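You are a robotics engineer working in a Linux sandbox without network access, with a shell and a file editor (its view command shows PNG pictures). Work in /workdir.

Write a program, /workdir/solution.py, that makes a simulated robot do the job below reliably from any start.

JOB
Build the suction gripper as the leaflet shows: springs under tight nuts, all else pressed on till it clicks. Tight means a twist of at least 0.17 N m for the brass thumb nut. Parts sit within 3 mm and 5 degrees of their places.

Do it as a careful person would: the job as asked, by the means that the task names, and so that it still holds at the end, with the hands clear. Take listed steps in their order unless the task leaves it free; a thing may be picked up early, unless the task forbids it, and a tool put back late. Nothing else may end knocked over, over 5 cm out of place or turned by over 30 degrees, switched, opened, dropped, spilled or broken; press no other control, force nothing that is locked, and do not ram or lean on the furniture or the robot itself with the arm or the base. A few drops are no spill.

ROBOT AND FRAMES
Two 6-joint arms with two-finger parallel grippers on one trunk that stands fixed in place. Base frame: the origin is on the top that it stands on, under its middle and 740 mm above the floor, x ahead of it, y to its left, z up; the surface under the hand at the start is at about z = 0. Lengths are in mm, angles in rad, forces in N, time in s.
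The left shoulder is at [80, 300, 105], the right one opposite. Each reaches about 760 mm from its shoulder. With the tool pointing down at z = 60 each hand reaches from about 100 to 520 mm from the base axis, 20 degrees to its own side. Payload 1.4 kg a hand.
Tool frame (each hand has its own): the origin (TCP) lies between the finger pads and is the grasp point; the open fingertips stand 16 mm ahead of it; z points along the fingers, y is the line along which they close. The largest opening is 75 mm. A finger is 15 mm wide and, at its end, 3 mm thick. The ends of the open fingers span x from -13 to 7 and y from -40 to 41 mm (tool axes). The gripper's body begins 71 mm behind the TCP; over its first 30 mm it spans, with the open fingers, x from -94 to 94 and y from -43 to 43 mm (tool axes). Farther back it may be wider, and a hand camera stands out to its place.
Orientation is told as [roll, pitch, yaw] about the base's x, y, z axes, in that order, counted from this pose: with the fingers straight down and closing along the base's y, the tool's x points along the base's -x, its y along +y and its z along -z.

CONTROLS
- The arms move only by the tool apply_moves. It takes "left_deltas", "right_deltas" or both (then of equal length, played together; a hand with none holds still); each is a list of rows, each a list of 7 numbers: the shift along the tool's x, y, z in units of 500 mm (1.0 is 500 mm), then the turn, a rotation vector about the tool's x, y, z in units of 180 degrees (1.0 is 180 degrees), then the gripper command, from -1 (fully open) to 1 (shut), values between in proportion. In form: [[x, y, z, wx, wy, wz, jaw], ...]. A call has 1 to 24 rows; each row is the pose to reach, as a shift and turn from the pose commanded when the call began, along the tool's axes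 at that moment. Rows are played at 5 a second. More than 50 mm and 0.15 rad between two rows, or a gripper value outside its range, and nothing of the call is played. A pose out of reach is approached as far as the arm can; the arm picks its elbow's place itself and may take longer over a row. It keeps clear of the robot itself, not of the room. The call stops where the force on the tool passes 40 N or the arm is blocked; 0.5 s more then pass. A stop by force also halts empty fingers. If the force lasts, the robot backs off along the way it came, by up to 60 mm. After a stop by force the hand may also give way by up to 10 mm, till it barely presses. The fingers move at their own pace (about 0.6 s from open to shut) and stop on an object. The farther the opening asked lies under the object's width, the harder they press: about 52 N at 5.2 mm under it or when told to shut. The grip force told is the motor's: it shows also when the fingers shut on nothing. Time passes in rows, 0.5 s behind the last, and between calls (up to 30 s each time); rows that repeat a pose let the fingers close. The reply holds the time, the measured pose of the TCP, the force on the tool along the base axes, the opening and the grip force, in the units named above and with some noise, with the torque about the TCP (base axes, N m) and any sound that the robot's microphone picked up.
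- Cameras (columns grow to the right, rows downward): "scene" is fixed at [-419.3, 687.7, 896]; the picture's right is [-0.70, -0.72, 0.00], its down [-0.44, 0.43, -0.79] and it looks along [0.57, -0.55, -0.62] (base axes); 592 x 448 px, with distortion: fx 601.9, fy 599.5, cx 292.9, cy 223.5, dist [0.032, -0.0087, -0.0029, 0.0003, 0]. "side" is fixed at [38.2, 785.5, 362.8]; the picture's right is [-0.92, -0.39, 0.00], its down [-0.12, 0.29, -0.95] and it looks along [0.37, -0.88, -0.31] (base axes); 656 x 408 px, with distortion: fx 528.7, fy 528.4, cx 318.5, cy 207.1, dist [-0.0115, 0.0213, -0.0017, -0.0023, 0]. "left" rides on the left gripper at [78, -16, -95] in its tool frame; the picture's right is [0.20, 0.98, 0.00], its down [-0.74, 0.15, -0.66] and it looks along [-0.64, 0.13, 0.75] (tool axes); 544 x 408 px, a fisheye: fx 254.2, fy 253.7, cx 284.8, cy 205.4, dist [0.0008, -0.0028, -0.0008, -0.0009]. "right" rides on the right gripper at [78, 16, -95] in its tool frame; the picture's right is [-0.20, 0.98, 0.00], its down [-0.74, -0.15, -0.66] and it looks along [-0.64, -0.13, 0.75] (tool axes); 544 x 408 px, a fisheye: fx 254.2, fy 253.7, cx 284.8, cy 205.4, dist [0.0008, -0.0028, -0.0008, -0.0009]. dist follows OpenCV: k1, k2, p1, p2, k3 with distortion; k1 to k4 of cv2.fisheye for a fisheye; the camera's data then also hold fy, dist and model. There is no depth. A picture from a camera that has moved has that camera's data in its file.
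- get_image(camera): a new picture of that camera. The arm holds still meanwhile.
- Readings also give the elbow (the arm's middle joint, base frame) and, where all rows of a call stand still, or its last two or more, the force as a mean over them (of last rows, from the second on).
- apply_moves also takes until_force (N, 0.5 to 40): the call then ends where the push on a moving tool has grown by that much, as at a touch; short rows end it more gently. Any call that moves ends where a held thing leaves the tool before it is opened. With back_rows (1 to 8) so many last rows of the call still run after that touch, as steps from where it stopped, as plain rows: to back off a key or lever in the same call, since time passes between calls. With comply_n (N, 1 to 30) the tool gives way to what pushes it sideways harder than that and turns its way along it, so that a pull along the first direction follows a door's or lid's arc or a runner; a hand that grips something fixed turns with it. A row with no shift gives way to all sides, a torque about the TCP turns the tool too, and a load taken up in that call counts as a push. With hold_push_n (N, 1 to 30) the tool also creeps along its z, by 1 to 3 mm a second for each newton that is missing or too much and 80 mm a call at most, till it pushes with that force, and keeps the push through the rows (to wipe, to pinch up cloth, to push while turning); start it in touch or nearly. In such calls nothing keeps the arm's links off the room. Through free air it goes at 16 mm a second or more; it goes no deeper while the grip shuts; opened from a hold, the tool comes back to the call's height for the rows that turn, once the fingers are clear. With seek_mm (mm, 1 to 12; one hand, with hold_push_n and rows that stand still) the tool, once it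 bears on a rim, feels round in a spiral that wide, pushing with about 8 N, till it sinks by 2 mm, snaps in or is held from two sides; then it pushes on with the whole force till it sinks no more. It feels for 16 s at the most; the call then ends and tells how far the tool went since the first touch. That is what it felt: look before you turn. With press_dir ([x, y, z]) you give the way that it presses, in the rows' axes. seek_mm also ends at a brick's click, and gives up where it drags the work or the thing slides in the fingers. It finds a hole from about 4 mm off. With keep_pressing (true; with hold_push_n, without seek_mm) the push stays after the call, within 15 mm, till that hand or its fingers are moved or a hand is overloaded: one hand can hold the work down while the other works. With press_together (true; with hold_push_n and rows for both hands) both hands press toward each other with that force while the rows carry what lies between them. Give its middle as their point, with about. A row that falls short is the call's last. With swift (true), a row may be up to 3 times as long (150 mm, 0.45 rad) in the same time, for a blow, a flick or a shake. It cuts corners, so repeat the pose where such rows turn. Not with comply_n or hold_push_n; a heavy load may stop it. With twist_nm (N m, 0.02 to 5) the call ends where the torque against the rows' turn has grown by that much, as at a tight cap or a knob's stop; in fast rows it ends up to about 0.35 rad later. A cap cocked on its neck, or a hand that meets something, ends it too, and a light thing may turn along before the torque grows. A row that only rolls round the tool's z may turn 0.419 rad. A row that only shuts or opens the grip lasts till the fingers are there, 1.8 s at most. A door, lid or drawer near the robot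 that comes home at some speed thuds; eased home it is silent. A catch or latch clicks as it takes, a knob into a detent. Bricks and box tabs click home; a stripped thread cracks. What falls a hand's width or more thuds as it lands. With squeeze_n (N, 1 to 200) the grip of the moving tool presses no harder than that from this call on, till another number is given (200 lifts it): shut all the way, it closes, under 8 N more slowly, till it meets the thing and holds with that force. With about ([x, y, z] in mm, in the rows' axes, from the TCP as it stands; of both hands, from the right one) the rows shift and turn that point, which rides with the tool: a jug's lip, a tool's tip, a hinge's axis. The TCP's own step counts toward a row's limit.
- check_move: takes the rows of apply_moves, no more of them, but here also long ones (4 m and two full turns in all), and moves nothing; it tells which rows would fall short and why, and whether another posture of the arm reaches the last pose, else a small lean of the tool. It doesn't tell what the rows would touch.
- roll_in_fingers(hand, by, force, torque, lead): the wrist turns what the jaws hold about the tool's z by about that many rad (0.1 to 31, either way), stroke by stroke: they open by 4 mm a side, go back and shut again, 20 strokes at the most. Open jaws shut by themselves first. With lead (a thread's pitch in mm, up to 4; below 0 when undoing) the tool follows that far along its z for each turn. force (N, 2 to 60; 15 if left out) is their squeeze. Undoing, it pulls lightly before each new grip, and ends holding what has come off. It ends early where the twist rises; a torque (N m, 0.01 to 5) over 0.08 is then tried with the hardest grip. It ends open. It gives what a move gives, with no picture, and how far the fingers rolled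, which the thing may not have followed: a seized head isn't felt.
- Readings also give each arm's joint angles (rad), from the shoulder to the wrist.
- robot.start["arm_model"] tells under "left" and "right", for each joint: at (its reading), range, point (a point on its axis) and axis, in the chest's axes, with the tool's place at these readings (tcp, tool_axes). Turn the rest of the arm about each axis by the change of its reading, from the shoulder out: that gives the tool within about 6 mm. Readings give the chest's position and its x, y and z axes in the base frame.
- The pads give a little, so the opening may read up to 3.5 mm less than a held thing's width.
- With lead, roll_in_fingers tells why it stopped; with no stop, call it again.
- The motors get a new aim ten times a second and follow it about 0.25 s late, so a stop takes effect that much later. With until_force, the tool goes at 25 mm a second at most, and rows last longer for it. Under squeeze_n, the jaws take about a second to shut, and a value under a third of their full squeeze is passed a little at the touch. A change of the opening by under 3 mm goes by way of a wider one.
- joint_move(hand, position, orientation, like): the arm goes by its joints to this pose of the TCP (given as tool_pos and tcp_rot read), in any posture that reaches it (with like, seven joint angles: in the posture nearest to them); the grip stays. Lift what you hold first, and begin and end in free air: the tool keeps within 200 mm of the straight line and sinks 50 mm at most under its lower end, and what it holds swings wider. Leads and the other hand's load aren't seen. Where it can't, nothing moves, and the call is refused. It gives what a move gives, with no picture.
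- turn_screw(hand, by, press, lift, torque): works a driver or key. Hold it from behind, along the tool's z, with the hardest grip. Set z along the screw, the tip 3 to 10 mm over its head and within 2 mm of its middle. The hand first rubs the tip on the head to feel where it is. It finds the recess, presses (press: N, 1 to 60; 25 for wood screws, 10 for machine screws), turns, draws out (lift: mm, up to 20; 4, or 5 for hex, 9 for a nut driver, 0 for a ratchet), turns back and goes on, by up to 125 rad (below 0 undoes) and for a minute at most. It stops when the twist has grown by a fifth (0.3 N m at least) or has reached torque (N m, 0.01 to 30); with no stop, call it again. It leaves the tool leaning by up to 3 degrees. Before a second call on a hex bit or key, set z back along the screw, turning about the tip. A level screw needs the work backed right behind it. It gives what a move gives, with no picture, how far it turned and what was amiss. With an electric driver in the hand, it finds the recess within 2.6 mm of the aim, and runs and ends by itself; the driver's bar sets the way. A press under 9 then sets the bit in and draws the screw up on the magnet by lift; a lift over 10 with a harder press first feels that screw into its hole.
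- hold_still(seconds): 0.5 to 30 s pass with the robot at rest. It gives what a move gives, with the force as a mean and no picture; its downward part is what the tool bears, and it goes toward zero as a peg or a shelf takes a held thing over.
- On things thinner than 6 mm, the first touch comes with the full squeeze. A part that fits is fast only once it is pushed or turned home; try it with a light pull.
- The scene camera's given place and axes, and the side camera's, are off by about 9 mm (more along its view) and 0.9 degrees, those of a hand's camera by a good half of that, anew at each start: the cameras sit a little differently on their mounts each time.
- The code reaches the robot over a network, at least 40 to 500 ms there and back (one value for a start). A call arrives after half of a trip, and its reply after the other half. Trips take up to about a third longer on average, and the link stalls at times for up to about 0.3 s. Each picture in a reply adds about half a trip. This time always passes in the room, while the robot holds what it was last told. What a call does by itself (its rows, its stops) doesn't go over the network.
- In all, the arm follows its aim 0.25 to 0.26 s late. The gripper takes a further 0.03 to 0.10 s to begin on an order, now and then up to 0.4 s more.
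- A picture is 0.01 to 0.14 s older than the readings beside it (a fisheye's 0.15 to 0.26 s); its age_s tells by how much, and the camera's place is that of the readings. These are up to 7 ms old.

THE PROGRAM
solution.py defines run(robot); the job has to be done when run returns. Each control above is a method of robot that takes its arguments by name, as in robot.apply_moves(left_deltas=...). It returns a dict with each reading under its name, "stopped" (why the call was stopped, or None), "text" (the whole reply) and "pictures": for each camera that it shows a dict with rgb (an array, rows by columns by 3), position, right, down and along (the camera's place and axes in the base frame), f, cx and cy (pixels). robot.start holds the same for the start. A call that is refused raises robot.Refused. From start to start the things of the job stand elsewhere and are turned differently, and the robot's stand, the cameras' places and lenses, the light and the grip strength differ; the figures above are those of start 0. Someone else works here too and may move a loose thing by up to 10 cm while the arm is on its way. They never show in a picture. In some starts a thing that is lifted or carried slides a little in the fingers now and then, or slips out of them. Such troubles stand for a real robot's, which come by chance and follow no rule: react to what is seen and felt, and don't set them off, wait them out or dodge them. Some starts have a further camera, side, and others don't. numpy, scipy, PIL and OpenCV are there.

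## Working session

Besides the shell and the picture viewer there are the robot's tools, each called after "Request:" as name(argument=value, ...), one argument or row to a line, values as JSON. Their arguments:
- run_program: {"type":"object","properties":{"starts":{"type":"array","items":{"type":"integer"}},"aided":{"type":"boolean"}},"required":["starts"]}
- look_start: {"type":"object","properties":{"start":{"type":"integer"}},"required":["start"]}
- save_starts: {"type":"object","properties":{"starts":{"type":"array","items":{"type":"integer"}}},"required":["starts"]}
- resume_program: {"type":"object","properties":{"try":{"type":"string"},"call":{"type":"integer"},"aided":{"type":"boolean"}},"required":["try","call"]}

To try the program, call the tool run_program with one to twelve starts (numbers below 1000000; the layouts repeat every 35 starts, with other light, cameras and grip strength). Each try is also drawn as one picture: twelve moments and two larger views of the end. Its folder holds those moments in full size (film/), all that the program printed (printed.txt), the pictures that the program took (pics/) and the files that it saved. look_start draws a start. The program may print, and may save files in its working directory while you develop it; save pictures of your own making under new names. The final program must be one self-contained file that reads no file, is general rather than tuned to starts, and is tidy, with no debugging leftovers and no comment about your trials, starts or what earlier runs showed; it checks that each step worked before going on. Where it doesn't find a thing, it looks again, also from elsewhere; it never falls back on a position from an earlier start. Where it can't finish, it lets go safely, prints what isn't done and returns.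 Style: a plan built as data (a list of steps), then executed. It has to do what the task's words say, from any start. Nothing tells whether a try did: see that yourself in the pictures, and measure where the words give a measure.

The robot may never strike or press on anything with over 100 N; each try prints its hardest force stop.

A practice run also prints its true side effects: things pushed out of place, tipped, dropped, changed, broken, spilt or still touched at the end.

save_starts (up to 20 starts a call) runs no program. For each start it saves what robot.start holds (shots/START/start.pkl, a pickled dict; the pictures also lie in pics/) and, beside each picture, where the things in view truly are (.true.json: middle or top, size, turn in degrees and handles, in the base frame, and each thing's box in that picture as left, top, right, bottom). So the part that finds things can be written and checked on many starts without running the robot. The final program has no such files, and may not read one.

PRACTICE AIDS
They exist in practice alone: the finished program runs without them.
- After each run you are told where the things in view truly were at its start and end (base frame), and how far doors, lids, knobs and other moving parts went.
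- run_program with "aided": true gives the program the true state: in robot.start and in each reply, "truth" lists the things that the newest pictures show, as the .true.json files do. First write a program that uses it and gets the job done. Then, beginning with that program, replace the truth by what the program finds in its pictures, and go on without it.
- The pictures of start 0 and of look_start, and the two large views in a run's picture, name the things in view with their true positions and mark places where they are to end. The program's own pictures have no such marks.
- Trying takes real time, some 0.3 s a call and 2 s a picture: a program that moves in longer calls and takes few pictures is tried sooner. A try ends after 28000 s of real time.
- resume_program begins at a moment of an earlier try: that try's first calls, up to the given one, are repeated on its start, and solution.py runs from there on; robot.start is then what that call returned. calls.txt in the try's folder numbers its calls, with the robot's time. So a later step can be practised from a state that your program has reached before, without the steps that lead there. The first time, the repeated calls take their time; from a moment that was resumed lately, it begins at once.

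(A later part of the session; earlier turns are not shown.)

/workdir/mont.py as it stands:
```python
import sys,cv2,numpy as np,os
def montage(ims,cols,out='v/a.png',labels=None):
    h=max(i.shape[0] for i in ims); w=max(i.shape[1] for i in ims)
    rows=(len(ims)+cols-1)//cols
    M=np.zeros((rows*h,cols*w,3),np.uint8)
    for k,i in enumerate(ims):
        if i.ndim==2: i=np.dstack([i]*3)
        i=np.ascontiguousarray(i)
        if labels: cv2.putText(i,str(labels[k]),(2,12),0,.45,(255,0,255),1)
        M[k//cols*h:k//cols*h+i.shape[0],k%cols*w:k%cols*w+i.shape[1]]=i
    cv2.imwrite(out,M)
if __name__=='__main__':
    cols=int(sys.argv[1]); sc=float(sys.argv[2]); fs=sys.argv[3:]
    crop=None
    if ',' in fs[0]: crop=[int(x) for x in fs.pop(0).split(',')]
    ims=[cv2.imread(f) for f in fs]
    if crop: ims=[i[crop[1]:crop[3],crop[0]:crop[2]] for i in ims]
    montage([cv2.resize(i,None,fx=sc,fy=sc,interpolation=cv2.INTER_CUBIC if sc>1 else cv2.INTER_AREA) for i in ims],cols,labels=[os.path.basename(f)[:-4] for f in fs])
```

Request:
run_program(
  starts=[210,213,215,217,219,222,223,225,227,229,236,242],
)

```text
start 210: the program ran to its end; ended at 1561 s after 711 calls; force stops 0; side effects: none; picture: runs/043_start210/film.png
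truly, at the start (base frame, mm): spring middle [467.0, 189.0, 13.0], turned 146.0 degrees; spring middle [338.0, 86.0, 13.0], turned 8.0 degrees; spring middle [472.0, 150.0, 13.0], turned 6.0 degrees; spring middle [524.0, 244.0, 13.0], turned 174.0 degrees; vacuum ejector middle [267.0, 346.0, 16.0], turned -85.0 degrees; silencer middle [526.0, -48.0, 13.0], turned 155.0 degrees; box probe middle [413.0, -222.0, 26.0], turned 116.0 degrees; blanking cap middle [213.0, -235.0, 9.0], turned -144.0 degrees; blanking cap middle [486.0, -305.0, 9.0], turned -180.0 degrees; brass thumb nut middle [364.0, 246.0, 8.0], turned -115.0 degrees; suction cup middle [468.0, -153.0, 19.0], turned -72.0 degrees; brass thumb nut middle [205.0, -21.0, 8.0], turned 35.0 degrees; suction cup middle [383.0, -380.0, 19.0], turned 17.0 degrees; brass thumb nut middle [294.0, 170.0, 8.0], turned -174.0 degrees; suction cup middle [387.0, -509.0, 19.0], turned -13.0 degrees; brass thumb nut middle [529.0, 287.0, 8.0], turned 157.0 degrees
truly, at the end (base frame, mm): spring middle [295.0, -134.0, 63.0], turned 102.0 degrees; spring middle [295.0, 35.0, 63.0], turned 55.0 degrees; spring middle [385.0, -135.0, 63.0], turned -60.0 degrees; spring middle [385.0, 35.0, 63.0], turned 141.0 degrees; vacuum ejector middle [340.0, -26.0, 66.0], turned 91.0 degrees; silencer middle [340.0, -26.0, 87.0], turned -156.0 degrees; box probe middle [340.0, -88.0, 77.0], turned 141.0 degrees; blanking cap middle [390.0, -50.0, 59.0], turned -107.0 degrees; blanking cap middle [290.0, -50.0, 59.0], turned -131.0 degrees; brass thumb nut middle [385.0, 35.0, 84.0], turned -157.0 degrees; suction cup middle [295.0, -135.0, 113.0], turned -68.0 degrees; brass thumb nut middle [385.0, -135.0, 84.0], turned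 -7.0 degrees; suction cup middle [385.0, 35.0, 113.0], turned 78.0 degrees; brass thumb nut middle [295.0, -135.0, 84.0], turned 142.0 degrees; suction cup middle [295.0, 35.0, 113.0], turned 75.0 degrees; brass thumb nut middle [295.0, 35.0, 84.0], turned 97.0 degrees
Trying again, as the silencer has shifted in the fingers.
The gripper is built.

start 213: the program ran to its end; ended at 1505 s after 674 calls; force stops 0; side effects: none; picture: runs/043_start213/film.png
truly, at the start (base frame, mm): spring middle [513.0, 178.0, 13.0], turned 89.0 degrees; spring middle [452.0, -50.0, 13.0], turned 41.0 degrees; spring middle [183.0, 350.0, 13.0], turned -113.0 degrees; spring middle [464.0, 331.0, 13.0], turned -118.0 degrees; vacuum ejector middle [439.0, 155.0, 16.0], turned 52.0 degrees; silencer middle [535.0, 348.0, 13.0], turned -150.0 degrees; box probe middle [264.0, 175.0, 26.0], turned -69.0 degrees; blanking cap middle [239.0, -281.0, 9.0], turned -50.0 degrees; blanking cap middle [417.0, -255.0, 9.0], turned 139.0 degrees; brass thumb nut middle [352.0, 242.0, 8.0], turned 78.0 degrees; suction cup middle [212.0, -207.0, 19.0], turned -10.0 degrees; brass thumb nut middle [356.0, 440.0, 8.0], turned 75.0 degrees; suction cup middle [202.0, -85.0, 19.0], turned -78.0 degrees; brass thumb nut middle [315.0, 304.0, 8.0], turned 23.0 degrees; suction cup middle [395.0, -155.0, 19.0], turned -42.0 degrees; brass thumb nut middle [453.0, 54.0, 8.0], turned 98.0 degrees
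truly, at the end (base frame, mm): spring middle [385.0, 135.0, 63.0], turned 83.0 degrees; spring middle [384.0, -35.0, 63.0], turned 41.0 degrees; spring middle [295.0, 135.0, 63.0], turned 153.0 degrees; spring middle [295.0, -34.0, 63.0], turned -164.0 degrees; vacuum ejector middle [340.0, 74.0, 66.0], turned -90.0 degrees; silencer middle [340.0, 74.0, 87.0], turned 165.0 degrees; box probe middle [340.0, 12.0, 76.0], turned -60.0 degrees; blanking cap middle [290.0, 50.0, 59.0], turned 23.0 degrees; blanking cap middle [390.0, 50.0, 59.0], turned -159.0 degrees; brass thumb nut middle [295.0, -35.0, 84.0], turned 19.0 degrees; suction cup middle [295.0, -35.0, 113.0], turned 30.0 degrees; brass thumb nut middle [295.0, 135.0, 84.0], turned -4.0 degrees; suction cup middle [386.0, 135.0, 113.0], turned -37.0 degrees; brass thumb nut middle [385.0, -35.0, 84.0], turned -43.0 degrees; suction cup middle [295.0, 135.0, 113.0], turned -4.0 degrees; brass thumb nut middle [385.0, 135.0, 84.0], turned 154.0 degrees
Trying again, as the blanking cap is no longer where it was.
The gripper is built.

start 215: the program ran to its end; ended at 1271 s after 567 calls; force stops 0; side effects: none; picture: runs/043_start215/film.png
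truly, at the start (base frame, mm): spring middle [191.0, 90.0, 13.0], turned -33.0 degrees; spring middle [192.0, 448.0, 13.0], turned 89.0 degrees; spring middle [168.0, 18.0, 13.0], turned 90.0 degrees; spring middle [309.0, 248.0, 13.0], turned 93.0 degrees; vacuum ejector middle [439.0, -8.0, 16.0], turned -44.0 degrees; silencer middle [417.0, 251.0, 13.0], turned 31.0 degrees; box probe middle [328.0, -175.0, 26.0], turned 76.0 degrees; blanking cap middle [291.0, -487.0, 9.0], turned -166.0 degrees; blanking cap middle [218.0, -354.0, 9.0], turned 127.0 degrees; brass thumb nut middle [363.0, 214.0, 8.0], turned 100.0 degrees; suction cup middle [421.0, -107.0, 19.0], turned -173.0 degrees; brass thumb nut middle [372.0, 103.0, 8.0], turned -119.0 degrees; suction cup middle [241.0, -129.0, 19.0], turned -42.0 degrees; brass thumb nut middle [305.0, -125.0, 8.0], turned -171.0 degrees; suction cup middle [310.0, -389.0, 19.0], turned -48.0 degrees; brass thumb nut middle [492.0, 169.0, 8.0], turned 81.0 degrees
truly, at the end (base frame, mm): spring middle [334.0, 85.0, 63.0], turned 90.0 degrees; spring middle [245.0, 85.0, 63.0], turned -11.0 degrees; spring middle [244.0, -85.0, 63.0], turned 46.0 degrees; spring middle [335.0, -85.0, 63.0], turned 51.0 degrees; vacuum ejector middle [290.0, 24.0, 66.0], turned -90.0 degrees; silencer middle [290.0, 24.0, 87.0], turned -12.0 degrees; box probe middle [290.0, -38.0, 76.0], turned 101.0 degrees; blanking cap middle [340.0, 0.0, 59.0], turned -80.0 degrees; blanking cap middle [240.0, 0.0, 59.0], turned -131.0 degrees; brass thumb nut middle [245.0, -85.0, 84.0], turned 34.0 degrees; suction cup middle [335.0, -85.0, 113.0], turned -163.0 degrees; brass thumb nut middle [245.0, 85.0, 84.0], turned 56.0 degrees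; suction cup middle [245.0, -85.0, 113.0], turned -82.0 degrees; brass thumb nut middle [335.0, 85.0, 84.0], turned -169.0 degrees; suction cup middle [335.0, 85.0, 113.0], turned 27.0 degrees; brass thumb nut middle [335.0, -85.0, 84.0], turned 26.0 degrees
The gripper is built.

start 217: the program ran to its end; ended at 1439 s after 589 calls; force stops 0; side effects: none; picture: runs/043_start217/film.png
truly, at the start (base frame, mm): spring middle [106.0, -62.0, 13.0], turned -23.0 degrees; spring middle [491.0, 203.0, 13.0], turned -133.0 degrees; spring middle [298.0, 289.0, 13.0], turned 159.0 degrees; spring middle [513.0, 128.0, 13.0], turned -77.0 degrees; vacuum ejector middle [217.0, 140.0, 16.0], turned 2.0 degrees; silencer middle [344.0, 156.0, 13.0], turned 86.0 degrees; box probe middle [274.0, -279.0, 26.0], turned -116.0 degrees; blanking cap middle [393.0, -402.0, 9.0], turned 40.0 degrees; blanking cap middle [424.0, -340.0, 9.0], turned 93.0 degrees; brass thumb nut middle [425.0, -125.0, 8.0], turned 102.0 degrees; suction cup middle [92.0, -133.0, 19.0], turned 64.0 degrees; brass thumb nut middle [452.0, 61.0, 8.0], turned 28.0 degrees; suction cup middle [163.0, -61.0, 19.0], turned -65.0 degrees; brass thumb nut middle [271.0, 66.0, 8.0], turned 177.0 degrees; suction cup middle [140.0, -413.0, 19.0], turned 148.0 degrees; brass thumb nut middle [283.0, 355.0, 8.0], turned -64.0 degrees
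truly, at the end (base frame, mm): spring middle [245.0, -185.0, 63.0], turned -47.0 degrees; spring middle [244.0, -15.0, 63.0], turned 178.0 degrees; spring middle [335.0, -185.0, 63.0], turned 42.0 degrees; spring middle [335.0, -15.0, 63.0], turned -37.0 degrees; vacuum ejector middle [290.0, -76.0, 66.0], turned -90.0 degrees; silencer middle [290.0, -76.0, 87.0], turned 55.0 degrees; box probe middle [290.0, -138.0, 76.0], turned -86.0 degrees; blanking cap middle [240.0, -100.0, 59.0], turned 108.0 degrees; blanking cap middle [340.0, -100.0, 59.0], turned 135.0 degrees; brass thumb nut middle [335.0, -185.0, 84.0], turned 79.0 degrees; suction cup middle [246.0, -185.0, 113.0], turned 50.0 degrees; brass thumb nut middle [335.0, -15.0, 84.0], turned -7.0 degrees; suction cup middle [335.0, -15.0, 113.0], turned -39.0 degrees; brass thumb nut middle [245.0, -185.0, 84.0], turned 130.0 degrees; suction cup middle [336.0, -185.0, 113.0], turned -100.0 degrees; brass thumb nut middle [245.0, -15.0, 84.0], turned -153.0 degrees
The gripper is built.

start 219: the program ran to its end; ended at 1447 s after 621 calls; force stops 0; side effects: none; picture: runs/043_start219/film.png
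truly, at the start (base frame, mm): spring middle [436.0, 309.0, 13.0], turned -169.0 degrees; spring middle [528.0, 340.0, 13.0], turned 18.0 degrees; spring middle [481.0, 355.0, 13.0], turned 18.0 degrees; vacuum ejector middle [185.0, 418.0, 16.0], turned -123.0 degrees; silencer middle [182.0, 225.0, 13.0], turned -138.0 degrees; box probe middle [292.0, -276.0, 26.0], turned -78.0 degrees; blanking cap middle [426.0, -113.0, 9.0], turned 162.0 degrees; blanking cap middle [467.0, -179.0, 9.0], turned 11.0 degrees; brass thumb nut middle [413.0, 198.0, 8.0], turned -27.0 degrees; suction cup middle [355.0, -96.0, 19.0], turned 164.0 degrees; brass thumb nut middle [474.0, 85.0, 8.0], turned -18.0 degrees; suction cup middle [445.0, -53.0, 19.0], turned -137.0 degrees; brass thumb nut middle [361.0, 385.0, 8.0], turned -179.0 degrees; suction cup middle [531.0, -37.0, 19.0], turned 157.0 degrees; brass thumb nut middle [249.0, 235.0, 8.0], turned -19.0 degrees; suction cup middle [309.0, -369.0, 19.0], turned -155.0 degrees
truly, at the end (base frame, mm): spring middle [295.0, -35.0, 63.0], turned 129.0 degrees; spring middle [295.0, 135.0, 63.0], turned -23.0 degrees; spring middle [385.0, -35.0, 63.0], turned 169.0 degrees; spring middle [385.0, 135.0, 63.0], turned -24.0 degrees; vacuum ejector middle [340.0, 74.0, 66.0], turned 90.0 degrees; silencer middle [340.0, 74.0, 87.0], turned 180.0 degrees; box probe middle [340.0, 12.0, 76.0], turned -36.0 degrees; blanking cap middle [390.0, 50.0, 59.0], turned -178.0 degrees; blanking cap middle [290.0, 50.0, 59.0], turned 44.0 degrees; brass thumb nut middle [295.0, 135.0, 84.0], turned -168.0 degrees; suction cup middle [385.0, 135.0, 113.0], turned 160.0 degrees; brass thumb nut middle [385.0, 135.0, 84.0], turned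 -47.0 degrees; suction cup middle [296.0, -34.0, 113.0], turned -40.0 degrees; brass thumb nut middle [385.0, -35.0, 84.0], turned 95.0 degrees; suction cup middle [385.0, -35.0, 113.0], turned 122.0 degrees; brass thumb nut middle [295.0, -35.0, 84.0], turned -85.0 degrees
Trying again, as the blanking cap does not show between the fingers.
Trying again, as the suction cup is no longer where it was.
Trying again, as the suction cup is no longer where it was.
The gripper is built.

start 222: the program ran to its end; ended at 1158 s after 540 calls; force stops 0; side effects: none; picture: runs/043_start222/film.png
truly, at the start (base frame, mm): spring middle [176.0, 87.0, 13.0], turned -80.0 degrees; spring middle [340.0, 360.0, 13.0], turned -115.0 degrees; spring middle [430.0, 266.0, 13.0], turned -70.0 degrees; spring middle [282.0, 82.0, 13.0], turned 96.0 degrees; vacuum ejector middle [462.0, 134.0, 16.0], turned -169.0 degrees; silencer middle [366.0, 232.0, 13.0], turned 130.0 degrees; box probe middle [446.0, -2.0, 26.0], turned 1.0 degrees; blanking cap middle [451.0, -117.0, 9.0], turned 172.0 degrees; blanking cap middle [205.0, -386.0, 9.0], turned -36.0 degrees; brass thumb nut middle [191.0, -124.0, 8.0], turned -171.0 degrees; suction cup middle [565.0, -347.0, 19.0], turned -8.0 degrees; brass thumb nut middle [506.0, -95.0, 8.0], turned -80.0 degrees; suction cup middle [364.0, -256.0, 19.0], turned 74.0 degrees; brass thumb nut middle [142.0, 129.0, 8.0], turned -53.0 degrees; suction cup middle [483.0, -165.0, 19.0], turned -82.0 degrees; brass thumb nut middle [512.0, 207.0, 8.0], turned 92.0 degrees
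truly, at the end (base frame, mm): spring middle [385.0, -136.0, 63.0], turned -127.0 degrees; spring middle [385.0, 35.0, 63.0], turned -167.0 degrees; spring middle [295.0, 35.0, 63.0], turned -117.0 degrees; spring middle [296.0, -135.0, 63.0], turned 58.0 degrees; vacuum ejector middle [340.0, -26.0, 66.0], turned 90.0 degrees; silencer middle [340.0, -26.0, 87.0], turned 93.0 degrees; box probe middle [340.0, -88.0, 76.0], turned -11.0 degrees; blanking cap middle [390.0, -50.0, 59.0], turned 115.0 degrees; blanking cap middle [290.0, -50.0, 59.0], turned 66.0 degrees; brass thumb nut middle [385.0, -135.0, 84.0], turned 145.0 degrees; suction cup middle [385.0, -135.0, 113.0], turned 24.0 degrees; brass thumb nut middle [295.0, 35.0, 84.0], turned -91.0 degrees; suction cup middle [295.0, 35.0, 113.0], turned 121.0 degrees; brass thumb nut middle [295.0, -135.0, 84.0], turned -93.0 degrees; suction cup middle [296.0, -135.0, 113.0], turned -65.0 degrees; brass thumb nut middle [385.0, 35.0, 84.0], turned 47.0 degrees
The gripper is built.

start 223: the program ran to its end; ended at 1513 s after 655 calls; force stops 0; side effects: none; picture: runs/043_start223/film.png
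truly, at the start (base frame, mm): spring middle [418.0, -76.0, 13.0], turned -54.0 degrees; spring middle [325.0, 244.0, 13.0], turned -139.0 degrees; spring middle [133.0, 76.0, 13.0], turned -47.0 degrees; spring middle [197.0, 212.0, 13.0], turned 112.0 degrees; vacuum ejector middle [419.0, 7.0, 16.0], turned 169.0 degrees; silencer middle [477.0, 171.0, 13.0], turned 143.0 degrees; box probe middle [343.0, 129.0, 26.0], turned -180.0 degrees; blanking cap middle [396.0, -144.0, 9.0], turned 52.0 degrees; blanking cap middle [124.0, -215.0, 9.0], turned 52.0 degrees; brass thumb nut middle [449.0, 312.0, 8.0], turned -60.0 degrees; suction cup middle [354.0, -447.0, 19.0], turned -5.0 degrees; brass thumb nut middle [256.0, 155.0, 8.0], turned 101.0 degrees; suction cup middle [350.0, -214.0, 19.0], turned 114.0 degrees; brass thumb nut middle [429.0, 138.0, 8.0], turned -100.0 degrees; suction cup middle [467.0, -174.0, 19.0], turned 103.0 degrees; brass thumb nut middle [311.0, 315.0, 8.0], turned -126.0 degrees
truly, at the end (base frame, mm): spring middle [245.0, -135.0, 63.0], turned -24.0 degrees; spring middle [335.0, 35.0, 63.0], turned -172.0 degrees; spring middle [335.0, -135.0, 63.0], turned -95.0 degrees; spring middle [244.0, 35.0, 63.0], turned 45.0 degrees; vacuum ejector middle [290.0, -26.0, 66.0], turned 90.0 degrees; silencer middle [290.0, -26.0, 87.0], turned 94.0 degrees; box probe middle [290.0, -88.0, 76.0], turned 152.0 degrees; blanking cap middle [340.0, -50.0, 59.0], turned 85.0 degrees; blanking cap middle [240.0, -50.0, 59.0], turned 168.0 degrees; brass thumb nut middle [245.0, 35.0, 84.0], turned -131.0 degrees; suction cup middle [335.0, 35.0, 113.0], turned 73.0 degrees; brass thumb nut middle [335.0, -135.0, 84.0], turned 48.0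 degrees; suction cup middle [246.0, -134.0, 113.0], turned 140.0 degrees; brass thumb nut middle [335.0, 35.0, 84.0], turned -138.0 degrees; suction cup middle [245.0, 35.0, 113.0], turned 147.0 degrees; brass thumb nut middle [245.0, -135.0, 84.0], turned 148.0 degrees
Trying again, as the blanking cap is no longer where it was.
Trying again, as the blanking cap is no longer where it was.
Trying again, as there is less room round the blanking cap than it seemed.
Trying again, as the blanking cap is no longer where it was.
The gripper is built.

start 225: the program ran to its end; ended at 1337 s after 611 calls; force stops 0; side effects: none; picture: runs/043_start225/film.png
truly, at the start (base frame, mm): spring middle [458.0, -263.0, 13.0], turned 77.0 degrees; spring middle [375.0, 40.0, 13.0], turned -104.0 degrees; spring middle [228.0, 25.0, 13.0], turned 42.0 degrees; spring middle [212.0, 179.0, 13.0], turned 33.0 degrees; vacuum ejector middle [270.0, 161.0, 16.0], turned -32.0 degrees; silencer middle [86.0, 109.0, 13.0], turned 23.0 degrees; box probe middle [394.0, -201.0, 26.0], turned -47.0 degrees; blanking cap middle [289.0, -580.0, 9.0], turned -144.0 degrees; blanking cap middle [439.0, -186.0, 9.0], turned 167.0 degrees; brass thumb nut middle [354.0, 206.0, 8.0], turned -62.0 degrees; suction cup middle [431.0, -30.0, 19.0], turned -65.0 degrees; brass thumb nut middle [423.0, 140.0, 8.0], turned 56.0 degrees; suction cup middle [359.0, -308.0, 19.0], turned 114.0 degrees; brass thumb nut middle [275.0, 302.0, 8.0], turned -61.0 degrees; suction cup middle [492.0, -127.0, 19.0], turned 43.0 degrees; brass thumb nut middle [343.0, 118.0, 8.0], turned -167.0 degrees
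truly, at the end (base frame, mm): spring middle [335.0, -185.0, 63.0], turned 97.0 degrees; spring middle [245.0, -15.0, 63.0], turned -84.0 degrees; spring middle [244.0, -185.0, 63.0], turned -12.0 degrees; spring middle [335.0, -15.0, 63.0], turned -22.0 degrees; vacuum ejector middle [290.0, -76.0, 66.0], turned -90.0 degrees; silencer middle [290.0, -76.0, 87.0], turned -31.0 degrees; box probe middle [290.0, -138.0, 76.0], turned -51.0 degrees; blanking cap middle [240.0, -100.0, 59.0], turned -45.0 degrees; blanking cap middle [340.0, -100.0, 59.0], turned 174.0 degrees; brass thumb nut middle [245.0, -15.0, 84.0], turned -122.0 degrees; suction cup middle [336.0, -185.0, 113.0], turned -79.0 degrees; brass thumb nut middle [245.0, -185.0, 84.0], turned -7.0 degrees; suction cup middle [245.0, -15.0, 113.0], turned 172.0 degrees; brass thumb nut middle [335.0, -15.0, 84.0], turned -130.0 degrees; suction cup middle [246.0, -185.0, 113.0], turned 8.0 degrees; brass thumb nut middle [335.0, -185.0, 84.0], turned 142.0 degrees
Trying again, as the spring has shifted in the fingers.
The gripper is built.

start 227: the program ran to its end; ended at 1444 s after 674 calls; force stops 0; side effects: none; picture: runs/043_start227/film.png
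truly, at the start (base frame, mm): spring middle [251.0, 64.0, 13.0], turned 44.0 degrees; spring middle [433.0, -30.0, 13.0], turned 142.0 degrees; spring middle [302.0, 84.0, 13.0], turned 38.0 degrees; spring middle [233.0, 17.0, 13.0], turned -145.0 degrees; vacuum ejector middle [447.0, 21.0, 16.0], turned 26.0 degrees; silencer middle [138.0, 187.0, 13.0], turned -117.0 degrees; box probe middle [383.0, -246.0, 26.0], turned -144.0 degrees; blanking cap middle [495.0, -537.0, 9.0], turned -44.0 degrees; blanking cap middle [224.0, -461.0, 9.0], turned -28.0 degrees; brass thumb nut middle [473.0, -149.0, 8.0], turned 26.0 degrees; suction cup middle [498.0, -39.0, 19.0], turned 86.0 degrees; brass thumb nut middle [430.0, 169.0, 8.0], turned -63.0 degrees; suction cup middle [542.0, -335.0, 19.0], turned 65.0 degrees; brass thumb nut middle [339.0, 34.0, 8.0], turned -107.0 degrees; suction cup middle [466.0, -385.0, 19.0], turned 18.0 degrees; brass thumb nut middle [487.0, 187.0, 8.0], turned -111.0 degrees
truly, at the end (base frame, mm): spring middle [295.0, -184.0, 63.0], turned 19.0 degrees; spring middle [295.0, -15.0, 63.0], turned 93.0 degrees; spring middle [384.0, -15.0, 63.0], turned 33.0 degrees; spring middle [385.0, -185.0, 63.0], turned 167.0 degrees; vacuum ejector middle [340.0, -76.0, 66.0], turned -90.0 degrees; silencer middle [340.0, -76.0, 87.0], turned -149.0 degrees; box probe middle [340.0, -138.0, 76.0], turned -116.0 degrees; blanking cap middle [390.0, -100.0, 59.0], turned 17.0 degrees; blanking cap middle [290.0, -100.0, 59.0], turned 36.0 degrees; brass thumb nut middle [385.0, -185.0, 84.0], turned 21.0 degrees; suction cup middle [386.0, -185.0, 113.0], turned 87.0 degrees; brass thumb nut middle [385.0, -15.0, 84.0], turned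 -106.0 degrees; suction cup middle [295.0, -185.0, 113.0], turned 100.0 degrees; brass thumb nut middle [295.0, -185.0, 84.0], turned 163.0 degrees; suction cup middle [295.0, -15.0, 113.0], turned 81.0 degrees; brass thumb nut middle [295.0, -15.0, 84.0], turned -168.0 degrees
Trying again, as the blanking cap is no longer where it was.
Trying again, as the blanking cap is no longer where it was.
Trying again, as the right arm was stopped: stopped in row 12 (right hand): the held thing left the tool; the commanded pose is now the measured one.
Trying again, as the right arm was stopped: stopped in row 5 (right hand): the held thing left the tool; the commanded pose is now the measured one.
The gripper is built.

start 229: the program ran to its end; ended at 1700 s after 750 calls; force stops 0; side effects: none; picture: runs/043_start229/film.png
truly, at the start (base frame, mm): spring middle [489.0, -57.0, 13.0], turned 118.0 degrees; spring middle [174.0, 45.0, 13.0], turned 79.0 degrees; spring middle [493.0, 400.0, 13.0], turned -153.0 degrees; spring middle [415.0, 264.0, 13.0], turned 89.0 degrees; vacuum ejector middle [549.0, 56.0, 16.0], turned 59.0 degrees; silencer middle [259.0, 439.0, 13.0], turned -177.0 degrees; box probe middle [399.0, -275.0, 26.0], turned 92.0 degrees; blanking cap middle [363.0, -75.0, 9.0], turned -94.0 degrees; blanking cap middle [600.0, -190.0, 9.0], turned -16.0 degrees; brass thumb nut middle [238.0, 212.0, 8.0], turned -158.0 degrees; suction cup middle [314.0, -375.0, 19.0], turned -156.0 degrees; brass thumb nut middle [375.0, 484.0, 8.0], turned 102.0 degrees; suction cup middle [118.0, -63.0, 19.0], turned 26.0 degrees; brass thumb nut middle [442.0, 341.0, 8.0], turned -10.0 degrees; suction cup middle [332.0,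 -284.0, 19.0], turned -58.0 degrees; brass thumb nut middle [556.0, 253.0, 8.0], turned 19.0 degrees
truly, at the end (base frame, mm): spring middle [295.0, 134.0, 63.0], turned 149.0 degrees; spring middle [385.0, -35.0, 63.0], turned 36.0 degrees; spring middle [384.0, 135.0, 63.0], turned 163.0 degrees; spring middle [294.0, -35.0, 63.0], turned 42.0 degrees; vacuum ejector middle [340.0, 74.0, 66.0], turned 90.0 degrees; silencer middle [340.0, 74.0, 87.0], turned 109.0 degrees; box probe middle [340.0, 12.0, 76.0], turned 136.0 degrees; blanking cap middle [290.0, 50.0, 59.0], turned 143.0 degrees; blanking cap middle [390.0, 50.0, 59.0], turned 23.0 degrees; brass thumb nut middle [385.0, 135.0, 84.0], turned 162.0 degrees; suction cup middle [385.0, 135.0, 113.0], turned -34.0 degrees; brass thumb nut middle [385.0, -35.0, 84.0], turned 13.0 degrees; suction cup middle [295.0, 135.0, 113.0], turned 71.0 degrees; brass thumb nut middle [295.0, -35.0, 84.0], turned -90.0 degrees; suction cup middle [295.0, -35.0, 113.0], turned 104.0 degrees; brass thumb nut middle [295.0, 135.0, 84.0], turned 45.0 degrees
Trying again, as the suction cup has shifted in the fingers.
Trying again, as the right arm was stopped: stopped in row 14 (right hand): the held thing left the tool; the commanded pose is now the measured one.
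The gripper is built.

start 236: the program ran to its end; ended at 2470 s after 1052 calls; force stops 0; side effects: none; picture: runs/043_start236/film.png
truly, at the start (base frame, mm): spring middle [546.0, -31.0, 13.0], turned -99.0 degrees; spring middle [314.0, 222.0, 13.0], turned -113.0 degrees; spring middle [284.0, 275.0, 13.0], turned 28.0 degrees; spring middle [392.0, 385.0, 13.0], turned -77.0 degrees; vacuum ejector middle [133.0, 170.0, 16.0], turned 103.0 degrees; silencer middle [488.0, 329.0, 13.0], turned -151.0 degrees; box probe middle [441.0, 216.0, 26.0], turned -176.0 degrees; blanking cap middle [212.0, -203.0, 9.0], turned 54.0 degrees; blanking cap middle [528.0, 72.0, 9.0], turned -68.0 degrees; brass thumb nut middle [373.0, 218.0, 8.0], turned 170.0 degrees; suction cup middle [547.0, -116.0, 19.0], turned 80.0 degrees; brass thumb nut middle [185.0, 328.0, 8.0], turned 139.0 degrees; suction cup middle [455.0, 80.0, 19.0], turned 122.0 degrees; brass thumb nut middle [226.0, 40.0, 8.0], turned -93.0 degrees; suction cup middle [165.0, -70.0, 19.0], turned 130.0 degrees; brass thumb nut middle [442.0, 465.0, 8.0], turned -23.0 degrees
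truly, at the end (base frame, mm): spring middle [295.0, 136.0, 63.0], turned -13.0 degrees; spring middle [295.0, -35.0, 63.0], turned -160.0 degrees; spring middle [384.0, -35.0, 63.0], turned -15.0 degrees; spring middle [385.0, 135.0, 63.0], turned -120.0 degrees; vacuum ejector middle [340.0, 74.0, 66.0], turned 90.0 degrees; silencer middle [340.0, 74.0, 87.0], turned 172.0 degrees; box probe middle [340.0, 12.0, 76.0], turned 150.0 degrees; blanking cap middle [390.0, 50.0, 59.0], turned 2.0 degrees; blanking cap middle [290.0, 50.0, 59.0], turned -88.0 degrees; brass thumb nut middle [295.0, -35.0, 84.0], turned 111.0 degrees; suction cup middle [385.0, -35.0, 113.0], turned 98.0 degrees; brass thumb nut middle [295.0, 135.0, 84.0], turned 113.0 degrees; suction cup middle [385.0, 135.0, 114.0], turned 79.0 degrees; brass thumb nut middle [385.0, -35.0, 84.0], turned -142.0 degrees; suction cup middle [296.0, 134.0, 113.0], turned 169.0 degrees; brass thumb nut middle [385.0, 135.0, 84.0], turned -88.0 degrees
Trying again, as the right arm was stopped: stopped in row 2 (right hand): the held thing left the tool; the commanded pose is now the measured one.
Trying again, as the blanking cap did not go over its pin.
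Trying again, as the right arm was stopped: a pose was out of reach.
Trying again, as the left arm was stopped: a pose was out of reach.
Trying again, as the left arm was stopped: a pose was out of reach.
Trying again, as the silencer is no longer where it was.
Trying again, as the spring has shifted in the fingers.
Trying again, as the left arm was stopped: stopped in row 2 (left hand): the held thing left the tool; the commanded pose is now the measured one.
The gripper is built.

start 242: the program ran to its end; ended at 1297 s after 595 calls; force stops 0; side effects: none; picture: runs/043_start242/film.png
truly, at the start (base frame, mm): spring middle [255.0, -229.0, 13.0], turned 140.0 degrees; spring middle [464.0, 68.0, 13.0], turned -6.0 degrees; spring middle [496.0, 202.0, 13.0], turned -138.0 degrees; spring middle [383.0, 80.0, 13.0], turned -115.0 degrees; vacuum ejector middle [508.0, 32.0, 16.0], turned -1.0 degrees; silencer middle [424.0, 142.0, 13.0], turned -176.0 degrees; box probe middle [308.0, -219.0, 26.0], turned -40.0 degrees; blanking cap middle [190.0, -445.0, 9.0], turned -96.0 degrees; blanking cap middle [541.0, -261.0, 9.0], turned 24.0 degrees; brass thumb nut middle [526.0, -166.0, 8.0], turned -64.0 degrees; suction cup middle [461.0, -106.0, 19.0], turned 158.0 degrees; brass thumb nut middle [246.0, 280.0, 8.0], turned 18.0 degrees; suction cup middle [212.0, 8.0, 19.0], turned 78.0 degrees; brass thumb nut middle [402.0, 272.0, 8.0], turned -74.0 degrees; suction cup middle [559.0, -363.0, 19.0], turned -74.0 degrees; brass thumb nut middle [174.0, 207.0, 8.0], turned -32.0 degrees
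truly, at the end (base frame, mm): spring middle [385.0, -136.0, 63.0], turned 131.0 degrees; spring middle [385.0, 35.0, 63.0], turned -18.0 degrees; spring middle [295.0, -135.0, 63.0], turned 173.0 degrees; spring middle [294.0, 35.0, 63.0], turned 116.0 degrees; vacuum ejector middle [340.0, -26.0, 66.0], turned 90.0 degrees; silencer middle [340.0, -26.0, 87.0], turned 158.0 degrees; box probe middle [340.0, -88.0, 76.0], turned -20.0 degrees; blanking cap middle [290.0, -50.0, 59.0], turned 1.0 degrees; blanking cap middle [390.0, -50.0, 59.0], turned 57.0 degrees; brass thumb nut middle [385.0, -135.0, 84.0], turned -73.0 degrees; suction cup middle [296.0, -135.0, 113.0], turned 113.0 degrees; brass thumb nut middle [385.0, 35.0, 84.0], turned -53.0 degrees; suction cup middle [295.0, 34.0, 113.0], turned 92.0 degrees; brass thumb nut middle [295.0, -135.0, 84.0], turned -152.0 degrees; suction cup middle [385.0, -135.0, 113.0], turned -48.0 degrees; brass thumb nut middle [295.0, 35.0, 84.0], turned -96.0 degrees
The gripper is built.
```

```bash
cd /workdir && cat fin.py && timeout 120 python3 fin.py 043; ls runs/043_start210/film; cmp solution.py sol_043.py && cmp solution.py runs/043_start210/solution.py && echo same
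```

```text
import sys,glob,cv2,numpy as np
from mont import montage
ims=[];lab=[]
for r in sorted(glob.glob('runs/'+sys.argv[1]+'*')):
    f=sorted(x for x in glob.glob(r+'/film/*.png'))
    im=cv2.imread(f[int(sys.argv[2]) if len(sys.argv)>2 else -1]); b,g,rr=cv2.split(cv2.GaussianBlur(im,(0,0),1).astype(int))
    m=(g>1.35*rr+10)&(g>1.1*b+4); y,x=np.nonzero(m); d=cv2.blur(cv2.erode(m.astype(np.float32),np.ones((5,5))),(150,110)); y,x=np.nonzero(d>0.99*d.max()); c=(x.mean(),y.mean()+10)
    ims.append(cv2.resize(cv2.getRectSubPix(im,(190,150),c),None,fx=2,fy=2,interpolation=cv2.INTER_CUBIC)); lab.append(r[9:])
montage(ims,4,labels=lab)
00_0s.png
01_54s.png
02_92s.png
03_165s.png
04_262s.png
05_362s.png
06_568s.png
07_745s.png
08_924s.png
09_1138s.png
10_1333s.png
11_1561s.png
same
```

View /workdir/v/a.png

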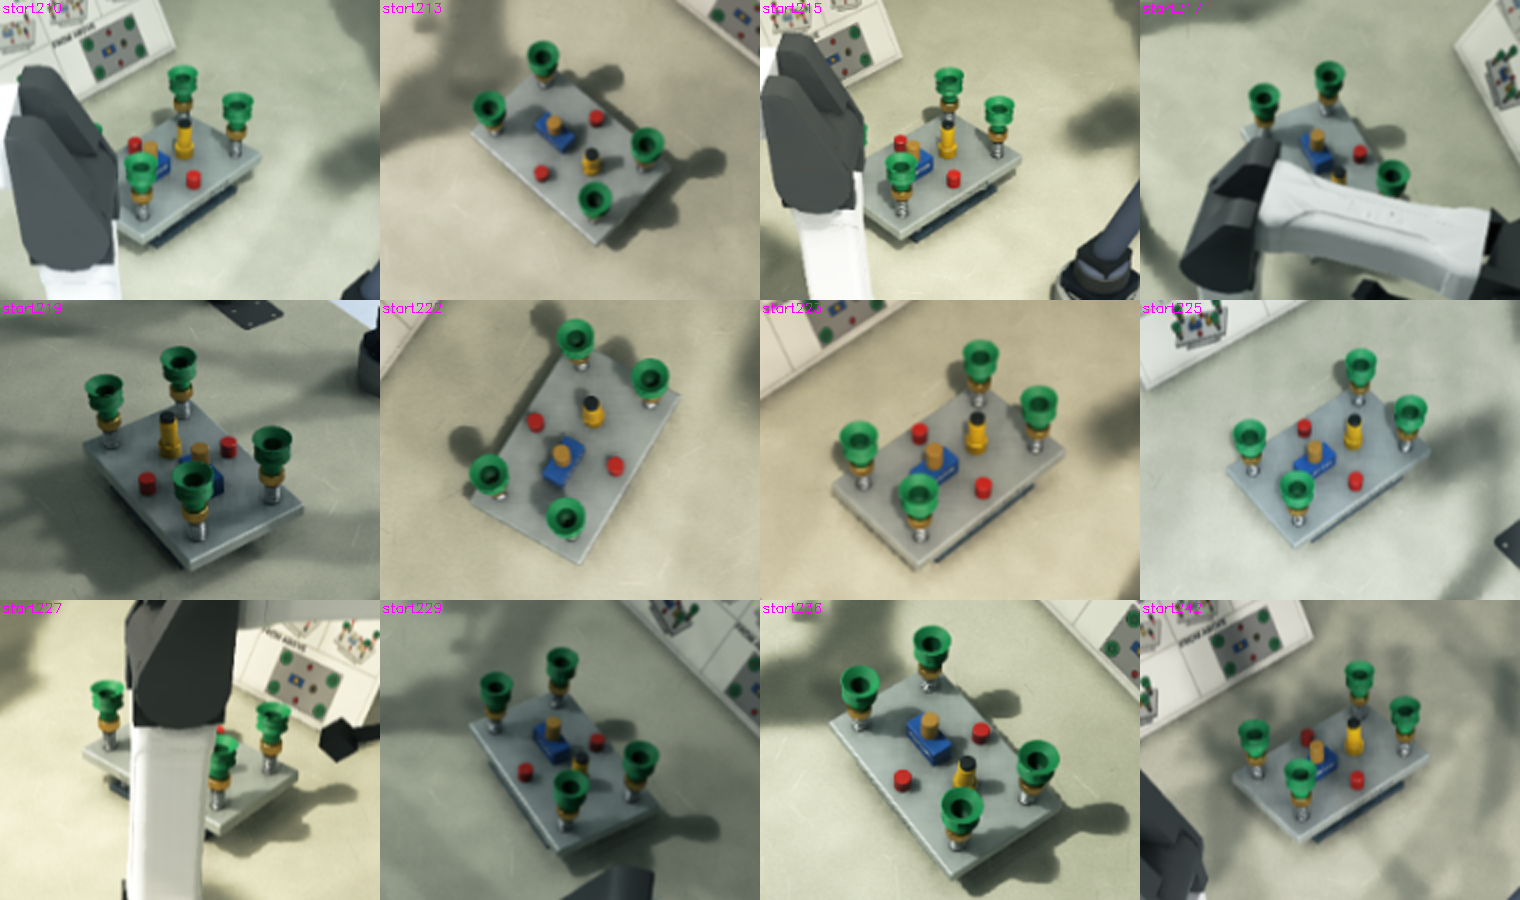

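```bash
cd /workdir && python3 - <<'EOF'
import glob,cv2,os
from mont import montage
f=sorted(glob.glob('runs/043_start227/pics/*.png'),key=lambda x:int(os.path.basename(x).split('_')[0]))
sel=[f[i] for i in (-13,-9,-5,-4,-2,-1)]
montage([cv2.imread(x) for x in sel],3,labels=[os.path.basename(x) for x in sel])
EOF
```

```text
(no output)
```

View /workdir/v/a.png

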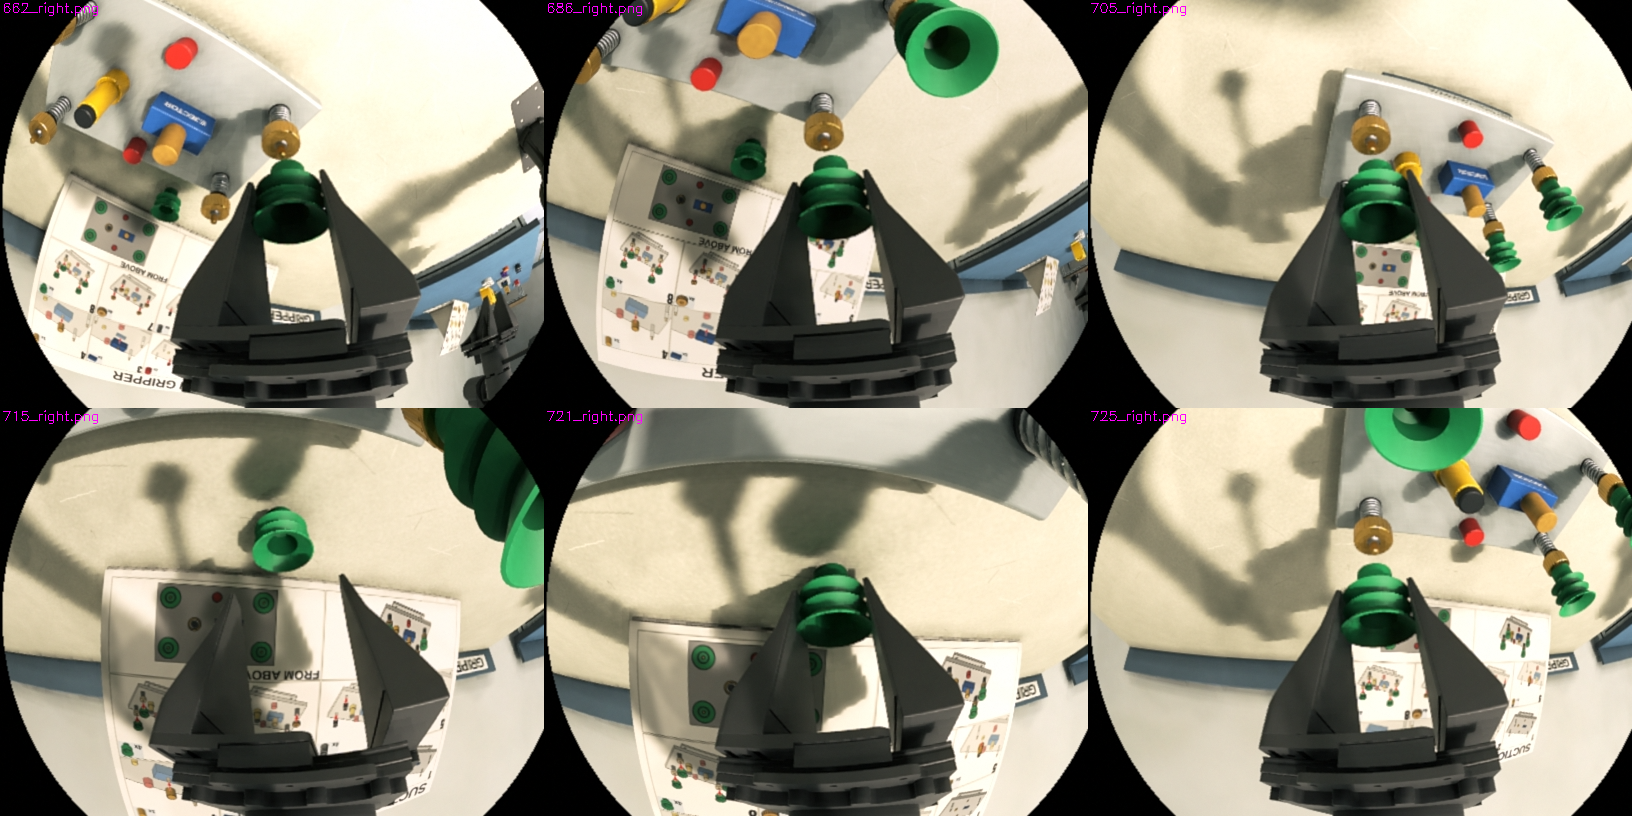

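View /workdir/runs/043_start227/film.png

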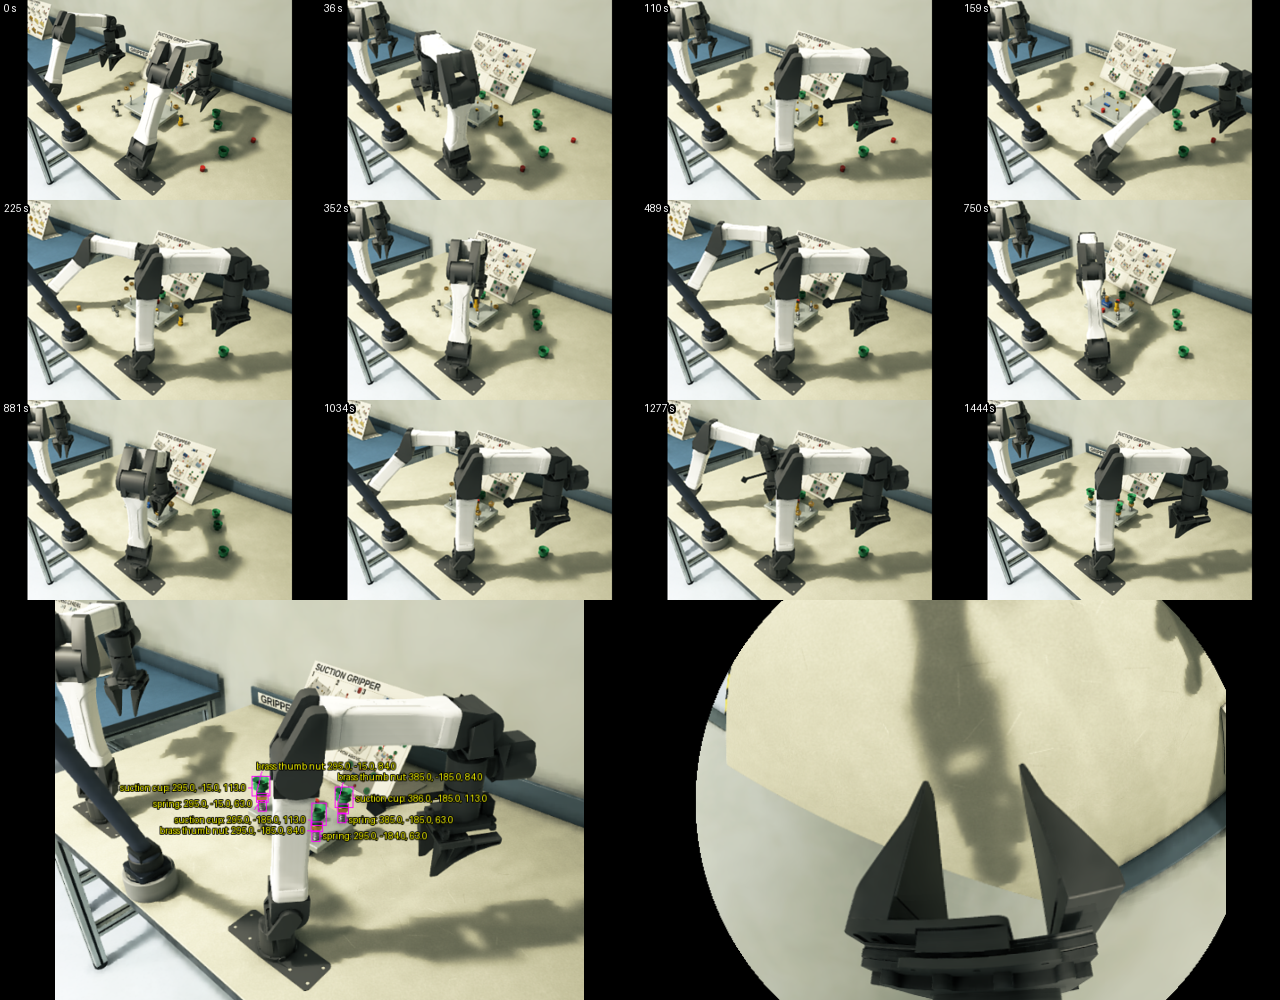

